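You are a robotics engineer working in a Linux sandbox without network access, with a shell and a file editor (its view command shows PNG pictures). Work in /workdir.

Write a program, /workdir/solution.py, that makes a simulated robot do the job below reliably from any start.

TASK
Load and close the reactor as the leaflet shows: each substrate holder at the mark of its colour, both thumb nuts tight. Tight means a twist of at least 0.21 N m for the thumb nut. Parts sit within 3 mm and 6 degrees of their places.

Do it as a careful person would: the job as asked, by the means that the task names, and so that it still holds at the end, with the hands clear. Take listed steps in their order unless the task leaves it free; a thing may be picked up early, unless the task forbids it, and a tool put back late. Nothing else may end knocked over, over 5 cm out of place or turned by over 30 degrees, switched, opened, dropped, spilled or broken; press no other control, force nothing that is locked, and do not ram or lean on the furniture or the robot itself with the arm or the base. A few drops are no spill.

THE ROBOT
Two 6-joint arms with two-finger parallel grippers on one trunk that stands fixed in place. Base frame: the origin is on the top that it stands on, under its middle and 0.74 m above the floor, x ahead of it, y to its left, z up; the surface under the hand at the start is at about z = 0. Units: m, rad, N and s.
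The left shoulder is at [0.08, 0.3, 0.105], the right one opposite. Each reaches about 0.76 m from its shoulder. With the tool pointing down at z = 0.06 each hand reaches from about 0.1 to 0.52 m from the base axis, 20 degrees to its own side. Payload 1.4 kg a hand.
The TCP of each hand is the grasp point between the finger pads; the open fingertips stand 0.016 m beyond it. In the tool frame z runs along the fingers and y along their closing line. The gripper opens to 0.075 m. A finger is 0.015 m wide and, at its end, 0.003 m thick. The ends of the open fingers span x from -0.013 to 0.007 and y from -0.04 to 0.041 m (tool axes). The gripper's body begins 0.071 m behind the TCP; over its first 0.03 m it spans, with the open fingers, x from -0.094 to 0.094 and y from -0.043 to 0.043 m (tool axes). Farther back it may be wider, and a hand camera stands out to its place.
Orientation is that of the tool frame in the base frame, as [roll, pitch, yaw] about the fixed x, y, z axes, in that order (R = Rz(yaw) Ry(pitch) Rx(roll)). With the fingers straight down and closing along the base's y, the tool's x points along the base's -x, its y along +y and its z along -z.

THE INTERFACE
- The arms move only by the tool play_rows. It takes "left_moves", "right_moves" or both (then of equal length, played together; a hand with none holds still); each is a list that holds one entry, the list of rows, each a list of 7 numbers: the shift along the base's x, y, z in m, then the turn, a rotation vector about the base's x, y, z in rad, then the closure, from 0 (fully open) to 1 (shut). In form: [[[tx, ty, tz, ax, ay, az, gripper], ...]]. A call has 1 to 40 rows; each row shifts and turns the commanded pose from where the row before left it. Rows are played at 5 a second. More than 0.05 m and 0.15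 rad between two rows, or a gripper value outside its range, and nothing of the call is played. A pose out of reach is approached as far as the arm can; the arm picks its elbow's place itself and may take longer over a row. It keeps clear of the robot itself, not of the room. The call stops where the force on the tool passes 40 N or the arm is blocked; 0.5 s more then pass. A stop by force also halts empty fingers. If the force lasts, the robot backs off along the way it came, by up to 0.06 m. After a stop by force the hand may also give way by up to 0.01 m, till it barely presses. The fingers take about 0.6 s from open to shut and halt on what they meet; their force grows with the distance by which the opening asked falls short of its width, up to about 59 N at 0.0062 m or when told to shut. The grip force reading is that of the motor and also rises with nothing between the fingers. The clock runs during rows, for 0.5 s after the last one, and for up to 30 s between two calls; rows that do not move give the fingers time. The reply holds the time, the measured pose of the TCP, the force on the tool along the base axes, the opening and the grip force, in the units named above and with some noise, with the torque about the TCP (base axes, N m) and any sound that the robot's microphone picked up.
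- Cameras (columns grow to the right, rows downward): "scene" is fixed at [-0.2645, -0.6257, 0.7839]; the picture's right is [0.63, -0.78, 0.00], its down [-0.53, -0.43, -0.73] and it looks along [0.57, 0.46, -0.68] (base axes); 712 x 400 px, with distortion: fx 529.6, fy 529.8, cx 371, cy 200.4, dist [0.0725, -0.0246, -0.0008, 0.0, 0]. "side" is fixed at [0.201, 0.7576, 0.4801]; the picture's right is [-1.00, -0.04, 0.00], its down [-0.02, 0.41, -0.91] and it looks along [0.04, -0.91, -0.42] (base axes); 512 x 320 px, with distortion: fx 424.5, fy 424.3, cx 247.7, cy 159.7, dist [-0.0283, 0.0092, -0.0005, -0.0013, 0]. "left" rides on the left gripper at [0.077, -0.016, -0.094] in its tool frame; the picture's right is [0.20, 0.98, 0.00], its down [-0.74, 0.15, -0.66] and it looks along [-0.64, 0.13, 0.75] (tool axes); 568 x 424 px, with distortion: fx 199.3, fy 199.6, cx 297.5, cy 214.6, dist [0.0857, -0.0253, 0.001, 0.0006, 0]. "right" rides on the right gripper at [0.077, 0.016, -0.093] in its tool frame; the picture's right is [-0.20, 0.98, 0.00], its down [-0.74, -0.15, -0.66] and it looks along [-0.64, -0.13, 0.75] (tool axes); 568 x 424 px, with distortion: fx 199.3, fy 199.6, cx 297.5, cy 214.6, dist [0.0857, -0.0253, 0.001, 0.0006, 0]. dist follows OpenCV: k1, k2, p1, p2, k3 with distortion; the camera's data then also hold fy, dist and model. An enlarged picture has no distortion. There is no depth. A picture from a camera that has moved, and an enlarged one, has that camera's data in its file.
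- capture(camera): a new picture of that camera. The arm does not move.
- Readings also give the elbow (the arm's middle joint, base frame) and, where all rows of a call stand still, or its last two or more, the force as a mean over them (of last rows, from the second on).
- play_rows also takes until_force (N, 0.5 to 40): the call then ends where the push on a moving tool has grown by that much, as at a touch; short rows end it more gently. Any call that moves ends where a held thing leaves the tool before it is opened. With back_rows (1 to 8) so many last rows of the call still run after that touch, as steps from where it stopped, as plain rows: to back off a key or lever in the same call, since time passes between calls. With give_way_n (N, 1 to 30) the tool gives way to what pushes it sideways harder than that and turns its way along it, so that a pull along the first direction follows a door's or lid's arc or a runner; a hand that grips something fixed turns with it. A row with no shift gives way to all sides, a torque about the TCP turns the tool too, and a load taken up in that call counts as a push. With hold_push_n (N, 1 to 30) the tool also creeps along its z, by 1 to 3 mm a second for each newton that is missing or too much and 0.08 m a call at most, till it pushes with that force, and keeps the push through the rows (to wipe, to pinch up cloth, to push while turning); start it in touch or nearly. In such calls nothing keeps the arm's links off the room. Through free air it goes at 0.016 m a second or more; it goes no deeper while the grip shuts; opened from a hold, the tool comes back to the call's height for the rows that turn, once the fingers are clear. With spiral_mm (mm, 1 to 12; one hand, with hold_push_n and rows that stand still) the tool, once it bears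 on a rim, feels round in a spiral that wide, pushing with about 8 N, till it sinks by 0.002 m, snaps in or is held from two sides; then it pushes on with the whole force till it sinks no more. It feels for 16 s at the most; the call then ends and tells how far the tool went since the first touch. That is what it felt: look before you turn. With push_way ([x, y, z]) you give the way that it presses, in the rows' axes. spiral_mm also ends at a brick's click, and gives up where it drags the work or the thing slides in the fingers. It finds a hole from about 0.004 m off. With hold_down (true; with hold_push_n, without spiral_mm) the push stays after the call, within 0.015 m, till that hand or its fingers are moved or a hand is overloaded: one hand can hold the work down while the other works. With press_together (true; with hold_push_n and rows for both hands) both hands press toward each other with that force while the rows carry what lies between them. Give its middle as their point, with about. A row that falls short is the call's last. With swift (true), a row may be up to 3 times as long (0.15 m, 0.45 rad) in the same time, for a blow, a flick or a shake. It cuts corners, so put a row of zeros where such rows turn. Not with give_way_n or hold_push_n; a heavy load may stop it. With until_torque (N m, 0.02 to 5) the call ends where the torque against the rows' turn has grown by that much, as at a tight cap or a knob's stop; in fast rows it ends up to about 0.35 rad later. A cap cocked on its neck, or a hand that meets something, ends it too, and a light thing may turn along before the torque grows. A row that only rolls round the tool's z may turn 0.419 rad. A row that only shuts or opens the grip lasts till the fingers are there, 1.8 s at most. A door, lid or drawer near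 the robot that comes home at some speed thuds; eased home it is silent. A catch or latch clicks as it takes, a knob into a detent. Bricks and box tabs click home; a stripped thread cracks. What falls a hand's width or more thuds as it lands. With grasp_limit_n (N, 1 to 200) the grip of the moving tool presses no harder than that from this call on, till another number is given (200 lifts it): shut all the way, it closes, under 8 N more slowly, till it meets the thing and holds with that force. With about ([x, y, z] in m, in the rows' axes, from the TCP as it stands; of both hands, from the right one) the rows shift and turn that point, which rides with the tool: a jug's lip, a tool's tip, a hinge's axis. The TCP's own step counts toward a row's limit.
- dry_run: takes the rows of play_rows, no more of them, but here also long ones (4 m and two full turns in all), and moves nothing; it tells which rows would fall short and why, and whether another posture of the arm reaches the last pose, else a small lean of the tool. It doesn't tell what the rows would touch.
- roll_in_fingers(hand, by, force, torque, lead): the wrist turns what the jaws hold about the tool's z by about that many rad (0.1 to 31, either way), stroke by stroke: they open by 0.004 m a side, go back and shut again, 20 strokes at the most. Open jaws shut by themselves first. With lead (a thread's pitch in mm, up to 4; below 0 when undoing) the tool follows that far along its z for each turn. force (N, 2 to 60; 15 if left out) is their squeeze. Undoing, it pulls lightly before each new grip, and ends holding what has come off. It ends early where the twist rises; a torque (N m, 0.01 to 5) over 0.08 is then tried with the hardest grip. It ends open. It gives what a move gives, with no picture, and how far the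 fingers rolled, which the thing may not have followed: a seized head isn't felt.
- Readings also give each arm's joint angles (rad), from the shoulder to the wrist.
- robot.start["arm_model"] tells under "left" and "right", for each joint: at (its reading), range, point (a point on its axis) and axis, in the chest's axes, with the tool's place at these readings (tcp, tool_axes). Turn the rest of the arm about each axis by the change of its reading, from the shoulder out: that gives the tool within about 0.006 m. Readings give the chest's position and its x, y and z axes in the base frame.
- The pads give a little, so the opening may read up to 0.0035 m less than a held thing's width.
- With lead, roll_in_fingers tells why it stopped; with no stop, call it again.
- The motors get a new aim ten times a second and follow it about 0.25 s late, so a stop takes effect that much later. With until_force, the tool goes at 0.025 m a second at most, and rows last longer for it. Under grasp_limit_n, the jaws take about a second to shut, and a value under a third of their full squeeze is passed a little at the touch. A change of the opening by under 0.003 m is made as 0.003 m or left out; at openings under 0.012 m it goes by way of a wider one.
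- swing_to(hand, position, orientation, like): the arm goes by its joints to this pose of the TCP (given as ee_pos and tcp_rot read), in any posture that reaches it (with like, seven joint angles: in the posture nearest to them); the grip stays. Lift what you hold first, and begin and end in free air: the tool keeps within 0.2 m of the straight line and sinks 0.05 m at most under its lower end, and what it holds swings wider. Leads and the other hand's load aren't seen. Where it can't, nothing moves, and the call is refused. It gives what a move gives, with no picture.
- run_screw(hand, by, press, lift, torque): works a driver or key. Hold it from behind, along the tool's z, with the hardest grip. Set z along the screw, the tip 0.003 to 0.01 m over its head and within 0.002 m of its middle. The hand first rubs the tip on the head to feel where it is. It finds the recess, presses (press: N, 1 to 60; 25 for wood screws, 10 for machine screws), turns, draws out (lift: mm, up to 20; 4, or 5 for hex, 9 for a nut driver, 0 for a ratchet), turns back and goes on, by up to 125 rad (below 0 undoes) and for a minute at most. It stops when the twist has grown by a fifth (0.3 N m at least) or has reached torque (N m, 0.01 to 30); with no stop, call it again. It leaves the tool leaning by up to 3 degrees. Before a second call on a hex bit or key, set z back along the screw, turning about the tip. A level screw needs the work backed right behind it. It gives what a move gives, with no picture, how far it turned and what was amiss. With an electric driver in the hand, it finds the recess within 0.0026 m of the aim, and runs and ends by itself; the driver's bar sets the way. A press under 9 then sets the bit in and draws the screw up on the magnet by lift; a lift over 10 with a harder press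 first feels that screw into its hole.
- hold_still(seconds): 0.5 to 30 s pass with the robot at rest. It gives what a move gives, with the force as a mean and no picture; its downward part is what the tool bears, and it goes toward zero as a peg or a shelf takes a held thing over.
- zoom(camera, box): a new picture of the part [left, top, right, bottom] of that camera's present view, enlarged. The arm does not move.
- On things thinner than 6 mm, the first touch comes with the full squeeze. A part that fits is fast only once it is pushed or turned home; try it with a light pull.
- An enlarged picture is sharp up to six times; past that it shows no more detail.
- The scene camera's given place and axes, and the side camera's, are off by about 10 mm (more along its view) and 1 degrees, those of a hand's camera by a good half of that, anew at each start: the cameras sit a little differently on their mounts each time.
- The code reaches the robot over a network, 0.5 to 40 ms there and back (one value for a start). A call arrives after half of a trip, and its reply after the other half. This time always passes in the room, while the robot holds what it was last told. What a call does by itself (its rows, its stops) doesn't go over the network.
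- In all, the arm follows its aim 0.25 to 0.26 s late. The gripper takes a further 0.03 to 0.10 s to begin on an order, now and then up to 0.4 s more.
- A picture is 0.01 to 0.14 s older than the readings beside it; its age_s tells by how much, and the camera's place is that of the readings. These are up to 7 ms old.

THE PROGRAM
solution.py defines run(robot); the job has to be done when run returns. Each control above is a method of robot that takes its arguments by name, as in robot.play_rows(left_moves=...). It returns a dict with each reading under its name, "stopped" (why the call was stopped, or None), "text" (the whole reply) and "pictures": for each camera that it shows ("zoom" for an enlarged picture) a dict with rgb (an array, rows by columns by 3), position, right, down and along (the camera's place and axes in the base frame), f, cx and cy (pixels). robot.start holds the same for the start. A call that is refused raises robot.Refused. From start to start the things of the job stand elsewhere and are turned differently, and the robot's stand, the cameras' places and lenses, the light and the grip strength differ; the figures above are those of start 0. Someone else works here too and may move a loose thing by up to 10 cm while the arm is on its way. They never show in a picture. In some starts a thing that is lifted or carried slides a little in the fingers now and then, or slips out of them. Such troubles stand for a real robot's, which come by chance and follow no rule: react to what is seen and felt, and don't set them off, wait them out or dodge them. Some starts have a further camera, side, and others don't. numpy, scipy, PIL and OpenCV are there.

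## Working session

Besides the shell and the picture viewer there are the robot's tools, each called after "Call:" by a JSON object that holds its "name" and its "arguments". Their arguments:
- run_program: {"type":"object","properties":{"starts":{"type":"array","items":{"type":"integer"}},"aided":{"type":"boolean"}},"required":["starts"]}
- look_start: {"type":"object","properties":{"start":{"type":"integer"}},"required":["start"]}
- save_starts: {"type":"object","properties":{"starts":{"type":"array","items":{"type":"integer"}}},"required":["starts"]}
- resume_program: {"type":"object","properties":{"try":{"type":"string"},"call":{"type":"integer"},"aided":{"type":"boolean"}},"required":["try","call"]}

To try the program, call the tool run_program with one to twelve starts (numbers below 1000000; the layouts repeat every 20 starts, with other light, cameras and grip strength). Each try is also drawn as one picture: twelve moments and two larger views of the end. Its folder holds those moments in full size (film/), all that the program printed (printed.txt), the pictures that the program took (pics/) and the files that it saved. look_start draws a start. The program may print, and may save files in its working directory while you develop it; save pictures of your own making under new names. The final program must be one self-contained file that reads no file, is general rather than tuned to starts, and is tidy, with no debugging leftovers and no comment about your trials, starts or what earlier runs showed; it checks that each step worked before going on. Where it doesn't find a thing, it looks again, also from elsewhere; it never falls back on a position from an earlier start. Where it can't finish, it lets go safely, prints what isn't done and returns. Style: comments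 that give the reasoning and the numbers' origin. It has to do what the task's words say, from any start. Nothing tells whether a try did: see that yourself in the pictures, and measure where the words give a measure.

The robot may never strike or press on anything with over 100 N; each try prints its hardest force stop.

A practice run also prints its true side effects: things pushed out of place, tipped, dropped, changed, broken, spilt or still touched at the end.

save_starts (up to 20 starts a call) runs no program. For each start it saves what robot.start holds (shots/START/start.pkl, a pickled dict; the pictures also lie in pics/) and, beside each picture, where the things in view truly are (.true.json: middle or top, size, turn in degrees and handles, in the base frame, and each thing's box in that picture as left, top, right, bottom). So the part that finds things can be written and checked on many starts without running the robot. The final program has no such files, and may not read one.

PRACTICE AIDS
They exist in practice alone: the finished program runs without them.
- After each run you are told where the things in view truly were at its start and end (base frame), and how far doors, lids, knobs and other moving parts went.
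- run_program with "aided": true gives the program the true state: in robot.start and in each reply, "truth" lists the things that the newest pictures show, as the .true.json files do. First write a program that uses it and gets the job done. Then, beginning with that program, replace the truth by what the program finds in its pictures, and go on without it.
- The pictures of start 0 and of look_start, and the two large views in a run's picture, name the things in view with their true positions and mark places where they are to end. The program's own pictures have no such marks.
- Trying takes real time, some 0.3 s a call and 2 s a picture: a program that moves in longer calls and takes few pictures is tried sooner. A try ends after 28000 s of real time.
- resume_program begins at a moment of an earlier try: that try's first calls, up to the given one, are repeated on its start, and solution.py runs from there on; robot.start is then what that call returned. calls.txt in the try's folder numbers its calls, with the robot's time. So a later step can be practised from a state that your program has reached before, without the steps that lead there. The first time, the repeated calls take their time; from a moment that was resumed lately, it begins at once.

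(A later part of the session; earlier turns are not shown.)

```bash
cd /workdir && ls -la . src dev && wc -l src/*.py dev/*.py
```

```text
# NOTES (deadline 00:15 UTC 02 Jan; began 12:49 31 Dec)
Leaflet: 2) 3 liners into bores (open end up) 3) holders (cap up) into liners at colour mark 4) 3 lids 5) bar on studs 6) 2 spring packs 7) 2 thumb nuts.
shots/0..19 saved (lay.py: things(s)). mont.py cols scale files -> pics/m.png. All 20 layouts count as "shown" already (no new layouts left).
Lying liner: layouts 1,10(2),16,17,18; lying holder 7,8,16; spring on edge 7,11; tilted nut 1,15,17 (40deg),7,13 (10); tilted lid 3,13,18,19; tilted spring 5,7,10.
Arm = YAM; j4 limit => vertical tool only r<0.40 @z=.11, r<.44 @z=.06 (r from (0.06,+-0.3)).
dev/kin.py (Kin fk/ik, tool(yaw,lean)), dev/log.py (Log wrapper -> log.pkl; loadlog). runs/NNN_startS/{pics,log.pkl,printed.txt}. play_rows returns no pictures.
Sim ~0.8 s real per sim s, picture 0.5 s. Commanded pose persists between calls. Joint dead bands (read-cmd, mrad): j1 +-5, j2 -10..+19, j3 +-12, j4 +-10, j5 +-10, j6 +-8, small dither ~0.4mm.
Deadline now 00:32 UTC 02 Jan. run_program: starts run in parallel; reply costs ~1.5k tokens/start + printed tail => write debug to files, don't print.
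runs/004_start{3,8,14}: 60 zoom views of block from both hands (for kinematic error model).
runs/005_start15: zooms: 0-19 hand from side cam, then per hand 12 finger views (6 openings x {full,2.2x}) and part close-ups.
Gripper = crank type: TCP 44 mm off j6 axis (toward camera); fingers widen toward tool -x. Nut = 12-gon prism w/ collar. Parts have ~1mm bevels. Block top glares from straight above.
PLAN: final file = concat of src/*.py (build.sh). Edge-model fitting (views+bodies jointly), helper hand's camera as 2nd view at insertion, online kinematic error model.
Error model (found): joint offsets sd 30 mrad (j4-6 up to 90), cam mount 5mm/7mrad, base 8mm/8mrad, little sag; rest <1.5mm. Single block view has ~4 mrad (about block) + 1mm depth noise. cx,cy are from pixel corner (-0.5).
Block (mm): plate 240x100x10; body 220x70.4, top z 56.2; bores x=0,+-56 r18.35; studs x=+-98 r4 top 116; marks x+-14, y -24..-35 (blue x=-56, orange, green +56 in starts seen).
src/10_geom,20_shape,30_fit written (View, Body, fit, support). dev/dv.py = dev helpers (draw, show, zooms, shape_ba).
.:
total 136
drwxr-xr-x  9 agent agent  4096 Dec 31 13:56 .
drwxr-xr-x 22 root  root   4096 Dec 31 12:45 ..
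drwxr-xr-x  2 agent agent  4096 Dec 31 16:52 __pycache__
-rwxr-xr-x  1 agent agent   256 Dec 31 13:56 build.sh
drwxr-xr-x  2 agent agent  4096 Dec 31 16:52 dev
-rw-r--r--  1 agent agent   361 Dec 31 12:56 lay.py
-rw-r--r--  1 agent agent   610 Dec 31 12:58 mont.py
drwxr-xr-x  2 agent agent  4096 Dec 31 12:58 pics
drwxr-xr-x 30 agent agent  4096 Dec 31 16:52 runs
drwxr-xr-x 22 agent agent  4096 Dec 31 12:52 shots
-rw-r--r--  1 agent agent 79345 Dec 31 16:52 solution.py
drwxr-xr-x  2 agent agent  4096 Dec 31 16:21 src
drwxr-xr-x  3 agent agent  4096 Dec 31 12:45 start0

dev:
total 1796
drwxr-xr-x 2 agent agent   4096 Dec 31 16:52 .
drwxr-xr-x 9 agent agent   4096 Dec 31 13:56 ..
-rw-r--r-- 1 agent agent    744 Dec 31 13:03 a1.py
-rw-r--r-- 1 agent agent   1123 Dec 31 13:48 a10.py
-rw-r--r-- 1 agent agent   1894 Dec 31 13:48 a11.py
-rw-r--r-- 1 agent agent    855 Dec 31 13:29 a2.py
-rw-r--r-- 1 agent agent   1228 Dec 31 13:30 a3.py
-rw-r--r-- 1 agent agent   1313 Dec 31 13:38 a3b.py
-rw-r--r-- 1 agent agent   1720 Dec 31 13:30 a4.py
-rw-r--r-- 1 agent agent   2353 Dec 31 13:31 a5.py
-rw-r--r-- 1 agent agent   3140 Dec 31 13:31 a6.py
-rw-r--r-- 1 agent agent   1554 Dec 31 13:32 a7.py
-rw-r--r-- 1 agent agent   1638 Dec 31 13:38 a7b.py
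-rw-r--r-- 1 agent agent   1288 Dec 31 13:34 a8.py
-rw-r--r-- 1 agent agent    815 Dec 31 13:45 a9.py
-rw-r--r-- 1 agent agent    788 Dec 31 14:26 b1.py
-rw-r--r-- 1 agent agent    611 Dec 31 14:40 b2.py
-rw-r--r-- 1 agent agent    586 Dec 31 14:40 b3.py
-rw-r--r-- 1 agent agent   1730 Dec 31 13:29 base.py
-rw-r--r-- 1 agent agent   1191 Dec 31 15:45 c1.py
-rw-r--r-- 1 agent agent   1887 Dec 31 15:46 c2.py
-rw-r--r-- 1 agent agent   1282 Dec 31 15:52 c3.py
-rw-r--r-- 1 agent agent    627 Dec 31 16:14 c4.py
-rw-r--r-- 1 agent agent 769317 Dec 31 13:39 campose.pkl
-rw-r--r-- 1 agent agent 774087 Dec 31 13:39 campose2.pkl
-rw-r--r-- 1 agent agent   6018 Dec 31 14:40 dv.py
-rw-r--r-- 1 agent agent    893 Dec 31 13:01 e1.py
-rw-r--r-- 1 agent agent   1109 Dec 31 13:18 e2.py
-rw-r--r-- 1 agent agent   1728 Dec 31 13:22 e3.py
-rw-r--r-- 1 agent agent    922 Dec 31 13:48 fing.pkl
-rw-r--r-- 1 agent agent 111449 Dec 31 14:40 hyst.pkl
-rw-r--r-- 1 agent agent   1615 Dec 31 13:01 kin.py
-rw-r--r-- 1 agent agent   1167 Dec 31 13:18 log.py
-rw-r--r-- 1 agent agent   1124 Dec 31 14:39 plot.py
-rw-r--r-- 1 agent agent    580 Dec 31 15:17 resume.py
-rw-r--r-- 1 agent agent    952 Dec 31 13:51 t1.py
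-rwxr-xr-x 1 agent agent    298 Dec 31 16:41 v.sh
-rw-r--r-- 1 agent agent   1062 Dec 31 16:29 x_a.py
-rw-r--r-- 1 agent agent    820 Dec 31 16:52 x_b.py
-rw-r--r-- 1 agent agent   1048 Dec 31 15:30 x_c.py
-rw-r--r-- 1 agent agent   1558 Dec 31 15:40 x_fr.py
-rw-r--r-- 1 agent agent   7826 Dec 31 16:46 x_state.py
-rw-r--r-- 1 agent agent    450 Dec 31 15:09 x_survey.py
-rw-r--r-- 1 agent agent   4313 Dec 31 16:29 x_truth.py

src:
total 92
drwxr-xr-x 2 agent agent  4096 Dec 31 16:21 .
drwxr-xr-x 9 agent agent  4096 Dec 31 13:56 ..
-rw-r--r-- 1 agent agent  1650 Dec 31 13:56 05_dbg.py
-rw-r--r-- 1 agent agent  2339 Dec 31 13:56 10_geom.py
-rw-r--r-- 1 agent agent  5527 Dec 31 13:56 20_shape.py
-rw-r--r-- 1 agent agent  3289 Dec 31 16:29 25_models.py
-rw-r--r-- 1 agent agent  9167 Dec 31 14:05 30_fit.py
-rw-r--r-- 1 agent agent 16712 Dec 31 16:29 40_arm.py
-rw-r--r-- 1 agent agent  5479 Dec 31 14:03 45_room.py
-rw-r--r-- 1 agent agent  3829 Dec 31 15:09 50_see.py
-rw-r--r-- 1 agent agent  7763 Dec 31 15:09 60_survey.py
-rw-r--r-- 1 agent agent 10631 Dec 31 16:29 70_handle.py
    26 src/05_dbg.py
    88 src/10_geom.py
   116 src/20_shape.py
    70 src/25_models.py
   184 src/30_fit.py
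   309 src/40_arm.py
    95 src/45_room.py
    74 src/50_see.py
   142 src/60_survey.py
   212 src/70_handle.py
    13 dev/a1.py
    22 dev/a10.py
    27 dev/a11.py
    16 dev/a2.py
    24 dev/a3.py
    27 dev/a3b.py
    29 dev/a4.py
    43 dev/a5.py
    51 dev/a6.py
    28 dev/a7.py
    31 dev/a7b.py
    18 dev/a8.py
    20 dev/a9.py
    13 dev/b1.py
    12 dev/b2.py
    10 dev/b3.py
    30 dev/base.py
    16 dev/c1.py
    21 dev/c2.py
    17 dev/c3.py
    12 dev/c4.py
   106 dev/dv.py
    22 dev/e1.py
    24 dev/e2.py
    33 dev/e3.py
    37 dev/kin.py
    29 dev/log.py
    15 dev/plot.py
     9 dev/resume.py
    18 dev/t1.py
    20 dev/x_a.py
    14 dev/x_b.py
    20 dev/x_c.py
    25 dev/x_fr.py
     1 dev/x_state.py
     9 dev/x_survey.py
    75 dev/x_truth.py
  2253 total
```

```bash
cd /workdir && cat src/05_dbg.py src/10_geom.py src/20_shape.py src/25_models.py
```

```text
import pickle, time  #DBG
_dbg_file = [None]  #DBG
_clock = [0, 0]  #DBG
def dbg(*words):  #DBG
    import numpy  #DBG
    numpy.set_printoptions(precision=2, suppress=True, linewidth=220)  #DBG
    if _dbg_file[0] is None: return  #DBG
    print(f'[{_clock[0]} {_clock[1]:.0f}s]', *[f'{w:.4g}' if isinstance(w, float) else w for w in words], file=_dbg_file[0], flush=True)  #DBG
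def keep(name, thing):  #DBG
    if _dbg_file[0] is not None:  #DBG
        with open('kept.pkl', 'ab') as f: pickle.dump((name, _clock[0], thing), f)  #DBG
class Log:  #DBG
    def __init__(s, robot):  #DBG
        s._r = robot; s.start = robot.start; s.Refused = robot.Refused; s._f = open('log.pkl', 'wb'); s._n = 0  #DBG
        _dbg_file[0] = open('dbg.txt', 'w'); s.truth = robot.start.get('truth'); s._put('start', {}, robot.start)  #DBG
    def _put(s, name, kw, r):  #DBG
        d = dict(r); d['pictures'] = {c: {k: v for k, v in p.items() if k != 'rgb'} for c, p in r.get('pictures', {}).items()}  #DBG
        _clock[:] = s._n, r.get('time', _clock[1]); s.last = r  #DBG
        if r.get('truth'): s.truth = r['truth']  #DBG
        pickle.dump((s._n, name, kw, d, time.time()), s._f); s._f.flush(); s._n += 1  #DBG
        extra = [x for x in r['text'].split('\n') if x and not x.startswith(('left_', 'right_', 'time:', 'chest ')) and 'allow a turn' not in x]  #DBG
        if name not in ('zoom', 'capture') and (extra or r.get('stopped')): dbg('REPLY', name, r.get('stopped'), extra)  #DBG
    def __getattr__(s, name):  #DBG
        def f(**kw):  #DBG
            r = getattr(s._r, name)(**kw); s._put(name, kw, r); return r  #DBG
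        return f  #DBG
import functools
import itertools
import math

import cv2
import numpy as np
from scipy.spatial import ConvexHull, cKDTree

MM = 0.001
DEG = math.pi / 180
EX, EY, UP = np.eye(3)
CHANCE = np.random.default_rng(0)  # views and detours are found by sampling


# ---------------------------------------------------------------------------------------------
# Rigid motions
# ---------------------------------------------------------------------------------------------

def rot(vector):
    """Rotation matrix of a rotation vector."""
    return cv2.Rodrigues(np.asarray(vector, float))[0]


def rotvec(matrix):
    """Rotation vector of a rotation matrix (OpenCV rounds very small turns to zero)."""
    sine = 0.5 * np.array([matrix[2, 1] - matrix[1, 2], matrix[0, 2] - matrix[2, 0],
                           matrix[1, 0] - matrix[0, 1]])
    if np.trace(matrix) > 2.9999:
        return sine
    return cv2.Rodrigues(np.ascontiguousarray(matrix))[0].ravel()


def norm(vector):
    return float(np.linalg.norm(vector))


def unit(vectors):
    return vectors / np.maximum(np.linalg.norm(vectors, axis=-1, keepdims=True), 1e-12)


def wrap(angle):
    return (angle + math.pi) % (2 * math.pi) - math.pi


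def heading(vector):
    return math.atan2(vector[1], vector[0])


def angle_between(a, b):
    return math.acos(np.clip(unit(a) @ unit(b), -1, 1))


def turn_onto(a, b):
    """The shortest rotation that takes direction a to direction b."""
    axis = np.cross(a, b)
    if norm(axis) < 1e-9:
        axis = np.cross(a, [0.6, 0.8, 0.01])
    return rot(unit(axis) * angle_between(a, b))


def pose(rotation=np.eye(3), at=(0, 0, 0)):
    frame = np.eye(4)
    frame[:3, :3], frame[:3, 3] = rotation, at
    return frame


def inverse(frame):
    return pose(frame[:3, :3].T, -frame[:3, 3] @ frame[:3, :3])


def apply(frame, points):
    return np.asarray(points) @ frame[:3, :3].T + frame[:3, 3]


def shifted(frame, shift):
    return pose(frame[:3, :3], frame[:3, 3] + shift)


def moved(frame, step):
    """The frame shifted by step[:3] and turned by step[3:] about its own origin (base axes)."""
    return pose(rot(step[3:]) @ frame[:3, :3], frame[:3, 3] + step[:3])


def step_between(a, b):
    """The step that moves frame a to frame b."""
    return np.concatenate([b[:3, 3] - a[:3, 3], rotvec(b[:3, :3] @ a[:3, :3].T)])


# ---------------------------------------------------------------------------------------------
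# Shapes: the edges that a camera can see, and convex solids for hiding and collision tests
# ---------------------------------------------------------------------------------------------

class Solid:
    """A convex solid, kept as the planes that bound it."""

    def __init__(self, corners):
        self.corners = np.asarray(corners, float)
        planes = np.unique(ConvexHull(self.corners).equations.round(6), axis=0)
        self.normals, self.offsets = planes[:, :3], planes[:, 3]
        self.middle = (self.corners.min(0) + self.corners.max(0)) / 2
        self.radius = np.linalg.norm(self.corners - self.middle, axis=1).max()

    def distance(self, points):
        """A lower bound of each point's distance; below zero inside."""
        return (points @ self.normals.T + self.offsets).max(1)

    def skin(self, spacing):
        """Points that cover the surface."""
        ticks = [np.linspace(low, high, math.ceil((high - low) / spacing) + 1)
                 for low, high in zip(self.corners.min(0), self.corners.max(0))]
        grid = np.stack(np.meshgrid(*ticks), -1).reshape(-1, 3)
        heights = grid @ self.normals.T + self.offsets
        onto = grid - heights.max(1, keepdims=True) * self.normals[heights.argmax(1)]
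        near = (np.abs(heights.max(1)) < spacing / 2) & (self.distance(onto) < 0.2 * MM)
        return np.vstack([onto[near], self.corners])

    def hides(self, eye, points, grow):
        """Which lines of sight pass through the solid, grown by that much?"""
        sight = points - eye
        off_line = np.linalg.norm(np.cross(unit(sight), self.middle - eye), axis=1)
        near = off_line < self.radius + 2 * abs(grow)
        if near.any():
            start = self.normals @ eye + self.offsets - grow
            rate = sight[near] @ self.normals.T + 1e-15
            cut = -start / rate
            enter = np.where(rate < 0, cut, 0).max(1)
            leave = np.where(rate > 0, cut, 1).min(1)
            near[near] = np.maximum(enter, 0) < np.minimum(leave, 1)
        return near


class Shape:
    """Points on edges, each with its direction, the normals of the two faces that meet there
    and the weight that it has where both faces show (on the outline it weighs 1).
    The builders take millimetres."""

    def __init__(self, spacing):
        self.spacing = spacing
        self.edges = np.zeros((0, 13))
        self.solids = []

    def skin(self):
        return np.vstack([solid.skin(np.clip(solid.radius / 8, 2.5 * MM, 5 * MM)) for solid in self.solids])

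    def corners(self):
        return np.vstack([solid.corners for solid in self.solids])

    def edge(self, a, b, normal_1, normal_2, crease):
        count = max(1, round(norm(b - a) / self.spacing))
        points = a + np.outer((np.arange(count) + 0.5) / count, b - a)
        rest = np.concatenate([unit(b - a), normal_1, normal_2, [crease]])
        self.edges = np.vstack([self.edges, np.hstack([points * MM, np.tile(rest, (count, 1))])])

    def loft(self, rings, creases, upright_crease):
        """Edges of the surface through level rings. They run up the outside and down a hole;
        level faces adjoin the first and the last one."""
        rings = np.asarray(rings, float)
        onward = np.roll(rings, -1, axis=1)
        faces = unit(np.cross(onward[:-1] - rings[:-1], rings[1:] - rings[:-1]))
        level = np.tile(UP * np.sign(rings[-1, 0, 2] - rings[0, 0, 2]), (1, rings.shape[1], 1))
        faces = np.concatenate([-level, faces, level])
        for i, j in np.ndindex(rings.shape[:2]):
            if creases[i] is not None:
                self.edge(rings[i, j], onward[i, j], faces[i, j], faces[i + 1, j], creases[i])
            if i and upright_crease is not None:
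                self.edge(rings[i - 1, j], rings[i, j], faces[i, j - 1], faces[i, j], upright_crease)

    @staticmethod
    def ring(radius, z, x, sides):
        angles = (np.arange(sides) + 0.5) * 2 * math.pi / sides
        return np.c_[x + radius * np.cos(angles), radius * np.sin(angles), np.full(sides, z)]

    def drum(self, radius, low, high, x=0.0, bevel=0.0, sides=48):
        if bevel:
            profile = [(radius - bevel, low), (radius, low + bevel),
                       (radius, high - bevel), (radius - bevel, high)]
            creases = [0, 0.3, 0.3, 0]
        else:
            profile, creases = [(radius, low), (radius, high)], [1, 1]
        self.loft([self.ring(r, z, x, sides) for r, z in profile], creases, 0)
        corners = [self.ring(r, z, x, min(sides, 16)) for r, z in profile]
        self.solids.append(Solid(np.vstack(corners) * MM))
        return self

    def box(self, half_x, half_y, low, high, crease=1.0):
        rings = [[(i * half_x, j * half_y, z) for i, j in ((1, 1), (-1, 1), (-1, -1), (1, -1))]
                 for z in (low, high)]
        self.loft(rings, [crease, crease], crease / 3)
        self.solids.append(Solid(np.vstack(rings) * MM))
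        return self

    def outline(self, corners, normal):
        """A closed figure on a flat face."""
        corners = np.asarray(corners, float)
        for a, b in zip(corners, np.roll(corners, -1, axis=0)):
            self.edge(a, b, normal, normal, 1.0)
        return self

    def hole(self, radius, z, facing=1, x=0.0):
        return self.outline(self.ring(radius, z, x, 48 if radius > 8 else 24), UP * facing)


# All sizes were measured with the hand cameras. The block's frame lies on the table under its
# middle, with x through the bores and the colour marks on its -y side.
BLOCK_TOP = 56.2 * MM
STUD_TOP = 116 * MM
BORES = (-56 * MM, 0.0, 56 * MM)
STUDS = (-98 * MM, 98 * MM)
MARK_Y = -29.5 * MM
BOARD_TOP = 8 * MM
COLOURS = ('blue', 'orange', 'green')


def block_shape():
    top = BLOCK_TOP / MM
    shape = Shape(3).box(120, 50, 0, 10.2, crease=0.3).box(110.1, 35.2, 10.2, top)
    for x in np.array(BORES) / MM:
        shape.hole(18.35, top, x=x)
        shape.outline([(x - 14, -35.2, top), (x + 14, -35.2, top), (x + 14, -24, top),
                       (x - 14, -24, top)], UP)
    for x in np.array(STUDS) / MM:
        shape.drum(4, top - 0.8, STUD_TOP / MM, x, bevel=0.8, sides=24)
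    return shape


BLOCK = block_shape()


class Kind:
    """A kind of part. Its frame lies in its middle, with z pointing up once it is in the reactor.
    In mm: its width between the fingers; how far these reach down it; and the height of its
    underside as it begins to enter, and when it is home. It can be held at so many turns about z."""

    def __init__(self, name, shape, width, bite, entry, seat, turns=36):
        self.name, self.shape, self.turns = name, shape, np.arange(turns) * 2 * math.pi / turns
        self.width, self.bite, self.entry, self.seat = np.array([width, bite, entry, seat]) * MM
        self.half = shape.corners[:, 2].max()


LINER = Kind('liner', Shape(2.5).drum(17.95, -26, 26, bevel=0.95).hole(14.2, 26), 36, 12, 56.2, 20)
HOLDER = Kind('holder', Shape(2).drum(13, -30, -24, bevel=0.8).drum(11.9, 14, 30, bevel=0.8), 24, 10, 72, 24)
LID = Kind('lid', Shape(2.5).drum(22, -12.5, 12.5, bevel=0.9), 44, 14, 72, 60)
BAR = Kind('clamp bar', Shape(3).box(113.8, 16.9, -3.3, 3.3).hole(5.1, 3.5, x=-98).hole(5.1, 3.5, x=98),
           34, 6, 116, 85, turns=2)
SPRING = Kind('spring pack', Shape(1.5).drum(11, -6, 6).hole(5.6, 6).hole(5.6, -6, facing=-1), 22, 9, 116, 92)
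NUT = Kind('thumb nut', Shape(1.5).drum(16, -4, 8.5, sides=12).drum(9, -8.5, -4).hole(4.35, 8.5)
           .hole(4.35, -8.5, facing=-1), 31, 11, 116, 104, turns=12)

FULL_OPENING = 75 * MM
FINGERTIP = 16 * MM
# Sections of a finger from its root to its tip, in mm and tool axes:
# z, least x, most x, and how far its inner and outer faces lie beyond half the opening.
FINGER = ((-46, -60.6, 7, 3.1, 22.2), (-11, -28.9, 7, 0.8, 7.65), (16, -5, 7, 0, 2.85))


@functools.lru_cache(maxsize=64)
def hand_shape(opening):
    """The fingers' outline, and solids for the fingers, their wings and the rail."""
    shape, half = Shape(1.5), opening / MM / 2
    boxes = [((-90, 8), (-55, 55), (-90, -52))]
    for side in (1, -1):
        rings = []
        for z, back, front, inner, outer in FINGER:
            low, high = sorted((side * (half + inner), side * (half + outer)))
            rings.append([(front, high, z), (back, high, z), (back, low, z), (front, low, z)])
        shape.loft(rings, [None, 0, 0], 0)
        shape.solids += [Solid(np.vstack(pair) * MM) for pair in zip(rings, rings[1:])]
        boxes.append(((-94, 8), (side * (half + 3), side * (half + 27)), (-72, -45)))
    shape.solids += [Solid(np.array(list(itertools.product(*box))) * MM) for box in boxes]
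    return shape
```

```bash
cd /workdir && cat src/30_fit.py src/45_room.py
```

```text
# ---------------------------------------------------------------------------------------------
# Fitting shapes to the edges in pictures
# ---------------------------------------------------------------------------------------------

class Body:
    """A shape at a pose in the base frame."""

    def __init__(self, shape, frame):
        self.shape, self.frame = shape, frame

    @property
    def at(self):
        return self.frame[:3, 3]

    @property
    def axis(self):
        return self.frame[:3, 2]

    @property
    def corners(self):
        return apply(self.frame, self.shape.corners)

    def hides(self, eye, points, grow):
        back = inverse(self.frame)
        eye, points = apply(back, eye), apply(back, points)
        hidden = np.zeros(len(points), bool)
        for solid in self.shape.solids:
            hidden |= solid.hides(eye, points, grow)
        return hidden

    def edges_in(self, view, others=()):
        """Points, directions (both in the body's axes) and weights of the edges in view."""
        edges = self.shape.edges
        sight = unit(apply(inverse(self.frame), view.at) - edges[:, :3])
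        first, second = (sight * edges[:, 6:9]).sum(1), (sight * edges[:, 9:12]).sum(1)
        # A crease next to a face that is seen edge-on can't be told from the outline.
        weights = np.where(first * second < 0, 1.0, edges[:, 12] * (np.minimum(first, second) > 0.1))
        edges, weights = edges[weights > 0], weights[weights > 0]
        points = apply(self.frame, edges[:, :3])
        shown = view.contains(points)
        for body in [self] + [other for other in others if other is not self]:
            grow = -0.15 * MM if body is self else 0.7 * MM
            shown[shown] = ~body.hides(view.at, points[shown], grow)
        return edges[shown, :3], edges[shown, 3:6], weights[shown]


class Part(Body):
    def __init__(self, kind, frame, colour=None):
        super().__init__(kind.shape, frame)
        self.kind, self.colour = kind, colour
        self.name = f'{colour} {kind.name}' if colour else kind.name


class View:
    """A picture without distortion; frame holds its right, down and along axes and its place."""

    def __init__(self, picture, frame):
        self.rgb = picture['rgb']
        self.focal = picture['f']
        self.centre = np.array([picture['cx'], picture['cy']]) - 0.5  # given from the pixels' corner
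        self.size = np.array(self.rgb.shape[1::-1])
        self.frame = frame
        # A lens blurs light, not grey levels: only in light does an edge keep its place.
        self.light = cv2.GaussianBlur(self.rgb.astype(np.float32) ** 2, (0, 0), 0.8)

    @property
    def at(self):
        return self.frame[:3, 3]

    def project(self, points):
        local = (points - self.at) @ self.frame[:3, :3]
        return self.focal * local[..., :2] / np.maximum(local[..., 2:], MM) + self.centre

    def rays(self, pixels):
        flat = (np.asarray(pixels) - self.centre) / self.focal
        return unit(flat @ self.frame[:3, :2].T + self.frame[:3, 2])

    def on_level(self, pixels, height):
        rays = self.rays(pixels)
        return self.at + rays * (height - self.at[2]) / np.minimum(rays[..., 2:], -1e-3)

    def contains(self, points, border=4):
        pixels = self.project(points)
        return ((pixels > border) & (pixels < self.size - 1 - border)).all(-1)

    def pixels_per_metre(self, point):
        return self.focal / max((point - self.at) @ self.frame[:3, 2], 0.03)

    def sample(self, pixels, image=None):
        return cv2.remap(self.light if image is None else image, pixels.astype(np.float32), None,
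                         cv2.INTER_LINEAR, borderMode=cv2.BORDER_REPLICATE)

    def edge_normals(self, points, directions):
        """Pixels of edge points, the edges' normals in the picture, and by how many pixels each
        edge moves across itself per metre that its point moves."""
        pixels = self.project(points)
        along = unit(self.project(points + 1e-4 * directions) - pixels)
        normals = along[:, ::-1] * [1, -1]
        depth = (points - self.at) @ self.frame[:3, 2]
        rate = np.c_[self.focal * normals, -((pixels - self.centre) * normals).sum(1)]
        return pixels, normals, rate @ self.frame[:3, :3].T / depth[:, None]

    def nearest_edges(self, pixels, normals, reach):
        """Offset of the likeliest edge along each normal, and how distinct it is (0 to 1)."""
        steps = np.arange(-math.ceil(reach) - 2, math.ceil(reach) + 3)
        line = pixels[:, None] + steps[:, None] * normals[:, None]
        aside = 1.5 * (normals[:, ::-1] * [1, -1])[:, None]
        left, middle, right = (self.sample(line + k * aside) for k in (-1, 0, 1))
        profile = (left + middle + right) / 3
        across = np.linalg.norm(profile[:, 2:] - profile[:, :-2], axis=2) / 2
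        lengthwise = np.linalg.norm(right - left, axis=2)[:, 2:-2] / 3
        before, here, after = across[:, :-2], across[:, 1:-1], across[:, 2:]
        # Grain gives slopes of about 1 grey level a pixel; an edge that runs askew counts less.
        slope = (here - 1.5 * lengthwise) / (2 * np.sqrt(profile[:, 2:-2].mean(2) + 25))
        slope = np.maximum(slope - 0.7, 0) * ((here >= before) & (here > after))
        distinct = slope / (slope + 3)
        best = (distinct * np.exp(-0.7 * (steps[2:-2] / reach) ** 2)).argmax(1)
        pick = np.arange(len(pixels)), best
        bend = np.minimum(before[pick] - 2 * here[pick] + after[pick], -1e-6)
        fine = np.clip(0.5 * (before[pick] - after[pick]) / bend, -0.5, 0.5)
        return steps[2:-2][best] + fine, distinct[pick]


def leeway(shift, turn, axes=np.eye(3)):
    """Inverse covariance of a pose from its spreads (one number, or one for each of the axes)."""
    both = np.kron(np.eye(2), axes)
    return both @ np.diag(np.concatenate([np.ones(3) * shift, np.ones(3) * turn]) ** -2.0) @ both.T


def fit(views, bodies, free, reaches, others=()):
    """Move the views and bodies in free ({thing: leeway}) until the bodies' edges lie on those
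    in the pictures. Edges are sought within each of the reaches (m) in turn.
    Returns the covariance of each pose that was moved."""
    slot = {thing: slice(6 * i, 6 * i + 6) for i, thing in enumerate(free)}
    expected = {thing: thing.frame for thing in free}
    scene = list(bodies) + list(others)
    for reach in reaches:
        matches = []
        for view, body in itertools.product(views, bodies):
            points, directions, weights = body.edges_in(view, scene)
            if len(points) < 6:
                continue
            pixels, normals, _ = view.edge_normals(apply(body.frame, points),
                                                   directions @ body.frame[:3, :3].T)
            width = np.clip(reach * view.pixels_per_metre(body.at), 1.5, 60)
            offsets, distinct = view.nearest_edges(pixels, normals, width)
            matches.append((view, body, points, directions, pixels + offsets[:, None] * normals,
                            weights * distinct, width))
        for tighten in (1.0, 0.5, 0.3):
            matrix, vector = np.zeros((6 * len(free),) * 2), np.zeros(6 * len(free))
            for thing, weight in free.items():
                matrix[slot[thing], slot[thing]] = weight
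                vector[slot[thing]] = weight @ step_between(thing.frame, expected[thing])
            for view, body, points, directions, found, weights, width in matches:
                points = apply(body.frame, points)
                pixels, normals, rate = view.edge_normals(points, directions @ body.frame[:3, :3].T)
                misses = ((found - pixels) * normals).sum(1)
                rows = np.zeros((len(points), len(vector)))
                for thing, sign in ((body, 1), (view, -1)):
                    if thing in slot:
                        rows[:, slot[thing]] = sign * np.c_[rate, np.cross(points - thing.at, rate)]
                # Neighbouring points share their errors, so each counts as good to 1.5 pixels only.
                trust = weights / (1 + (misses / (tighten * width)) ** 2) ** 2 / max(1.5, width / 3) ** 2
                matrix += rows.T @ (rows * trust[:, None])
                vector += rows.T @ (misses * trust)
            step = np.linalg.solve(matrix, vector)
            for thing in free:
                thing.frame = moved(thing.frame, step[slot[thing]])
    covariance = np.linalg.inv(matrix)
    return {thing: covariance[slot[thing], slot[thing]] for thing in free}


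def support(view, body, others=(), within=0.6 * MM):
    """The share of the body's visible edges that the picture bears out, and their number."""
    points, directions, weights = body.edges_in(view, others)
    if len(points) < 6:
        return 0.0, 0
    pixels, normals, _ = view.edge_normals(apply(body.frame, points), directions @ body.frame[:3, :3].T)
    width = max(1.2, within * view.pixels_per_metre(body.at))
    offsets, distinct = view.nearest_edges(pixels, normals, width)
    borne_out = np.minimum(2.5 * distinct, 1) * (np.abs(offsets) < width)
    return float(borne_out @ weights / weights.sum()), len(points)


# ---------------------------------------------------------------------------------------------
# Keeping clear
# ---------------------------------------------------------------------------------------------

class Room:
    """What one arm has to keep clear of: the table, a cloud of points, and the robot itself."""

    def __init__(self, arm, other, cloud):
        self.arm, self.tree = arm, cKDTree(cloud, balanced_tree=False)
        centres, radii = other.balls(other.joints)
        trunk = np.linspace([0, 0, 0], [-0.04, 0, 0.6], 9)  # the post between the arms
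        self.other = np.vstack([centres, trunk]), np.append(radii, [0.1] * len(trunk))

    def gap(self, points, radii=0.0, horizon=0.03):
        """Least distance of each set of points (or balls) from things, up to the horizon."""
        distance = self.tree.query(points, distance_upper_bound=horizon + np.max(radii))[0]
        return np.minimum((np.minimum(distance, points[..., 2]) - radii).min(-1), horizon)

    def arm_gap(self, joints, with_fingers=True):
        """Least gap around the arm in each posture. Without the fingers, it is left to the caller
        to look at these and at what they hold more closely."""
        centres, radii = self.arm.balls(joints)
        checked = list(range(6, 15)) if with_fingers else [6, 7, 8, 9, 10, 11, 14]
        gaps = [self.gap(centres[..., checked, :], radii[checked])]
        if with_fingers and self.arm.held:
            skin = self.arm.held.shape.skin
            load = spread(self.arm.tool_at(joints) @ self.arm.grip, skin[::len(skin) // 60])
            gaps.append(self.gap(load, 4 * MM))
            centres, radii = np.concatenate([centres, load], -2), np.append(radii, [4 * MM] * load.shape[-2])

        def between(first, others, other_radii):
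            apart = np.linalg.norm(centres[..., first:, None, :] - others[..., None, :, :], axis=-1)
            return (apart - radii[first:, None] - other_radii).min((-1, -2))

        return np.min(gaps + [between(1, *self.other), between(11, centres[..., :5, :], radii[:5])], axis=0)

    def route(self, goal, margin=0.02):
        """Joint angles to go through on the way to the goal, or None."""
        start, linkage = self.arm.command, self.arm.linkage
        ends = np.array([start, goal])
        end_gaps, end_balls = self.arm_gap(ends), self.arm.balls(ends)[0]

        def is_clear(waypoints):
            path = np.vstack([np.linspace(a, b, 2 + int(np.abs(b - a).max() / 0.04))
                              for a, b in zip([start] + waypoints, waypoints)])
            # The ends may lie closer to things than the margin; then the gap has to open steadily.
            away = np.linalg.norm(self.arm.balls(path)[0][:, None] - end_balls, axis=-1).max(-1)
            needed = np.minimum((end_gaps - 2 * MM + 0.25 * away).min(1), margin)
            return (linkage.spare(path) > 0).all() and (self.arm_gap(path) >= needed).all()

        def raised(joints, size):  # the shoulder leans back and the forearm comes up
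            change = size * CHANCE.uniform([-0.3, -1, -0.8, -0.8, -0.5, -0.5], [0.3, 0.1, 0.3, 0.2, 0.5, 0.5])
            return np.clip(joints + change, linkage.range[:, 0] + 0.02, linkage.range[:, 1] - 0.02)

        if is_clear([goal]):
            return [goal]
        for size in np.linspace(0.1, 1.0, 40):
            for detour in ([raised((start + goal) / 2, size)], [raised(start, size), raised(goal, size)]):
                if is_clear(detour + [goal]):
                    return detour + [goal]
        return None

    def go_to_first(self, goals):
        """Move to the first of the postures to which there is a way."""
        for goal in goals[:6]:
            waypoints = self.route(goal)
            if waypoints:
                return self.arm.follow(waypoints)
        raise Trouble(f'no clear way for the {self.arm.name} arm')

    def viewpoints(self, points, distances, slants, margin=0.025, count=15000):
        """Clear postures that show the points, and the camera's frame in each. The camera's
        distance and its slant from the vertical lie in the given ranges."""
        def axes_about(z, hint):
            x = unit(np.cross(hint, z))
            return np.stack([x, np.cross(z, x), z], -1)

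        bearing, slant = CHANCE.uniform(0, 2 * math.pi, count), CHANCE.uniform(*slants, count)
        outward = np.c_[np.sin(slant) * np.cos(bearing), np.sin(slant) * np.sin(bearing), np.cos(slant)]
        # The fingers fill the middle of the picture's lower half, so the aim lies in the upper one.
        aim = unit(CHANCE.uniform([-0.6, -0.6, 1], [0.6, -0.2, 1], (count, 3)))
        cameras = np.tile(np.eye(4), (count, 1, 1))
        cameras[:, :3, :3] = (axes_about(-outward, CHANCE.normal(size=(count, 3)))
                              @ axes_about(aim, EY).swapaxes(1, 2))
        cameras[:, :3, 3] = (points.min(0) + points.max(0)) / 2 + outward * CHANCE.uniform(*distances, (count, 1))
        joints = self.arm.joints_for(cameras @ inverse(self.arm.mount))
        good = self.arm.linkage.spare(joints) > 0.03
        good[good] = self.arm_gap(joints[good]) >= margin
        local = (points - cameras[:, None, :3, 3]) @ cameras[:, :3, :3]
        across, down = np.moveaxis(local[..., :2] / np.maximum(local[..., 2:], MM), -1, 0)
        shown = good * ((np.abs(across) < 1.2) & (down > -0.92) & (down < 0.1)).mean(1)
        good &= shown >= 0.95 * shown.max()
        return joints[good], cameras[good]
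```

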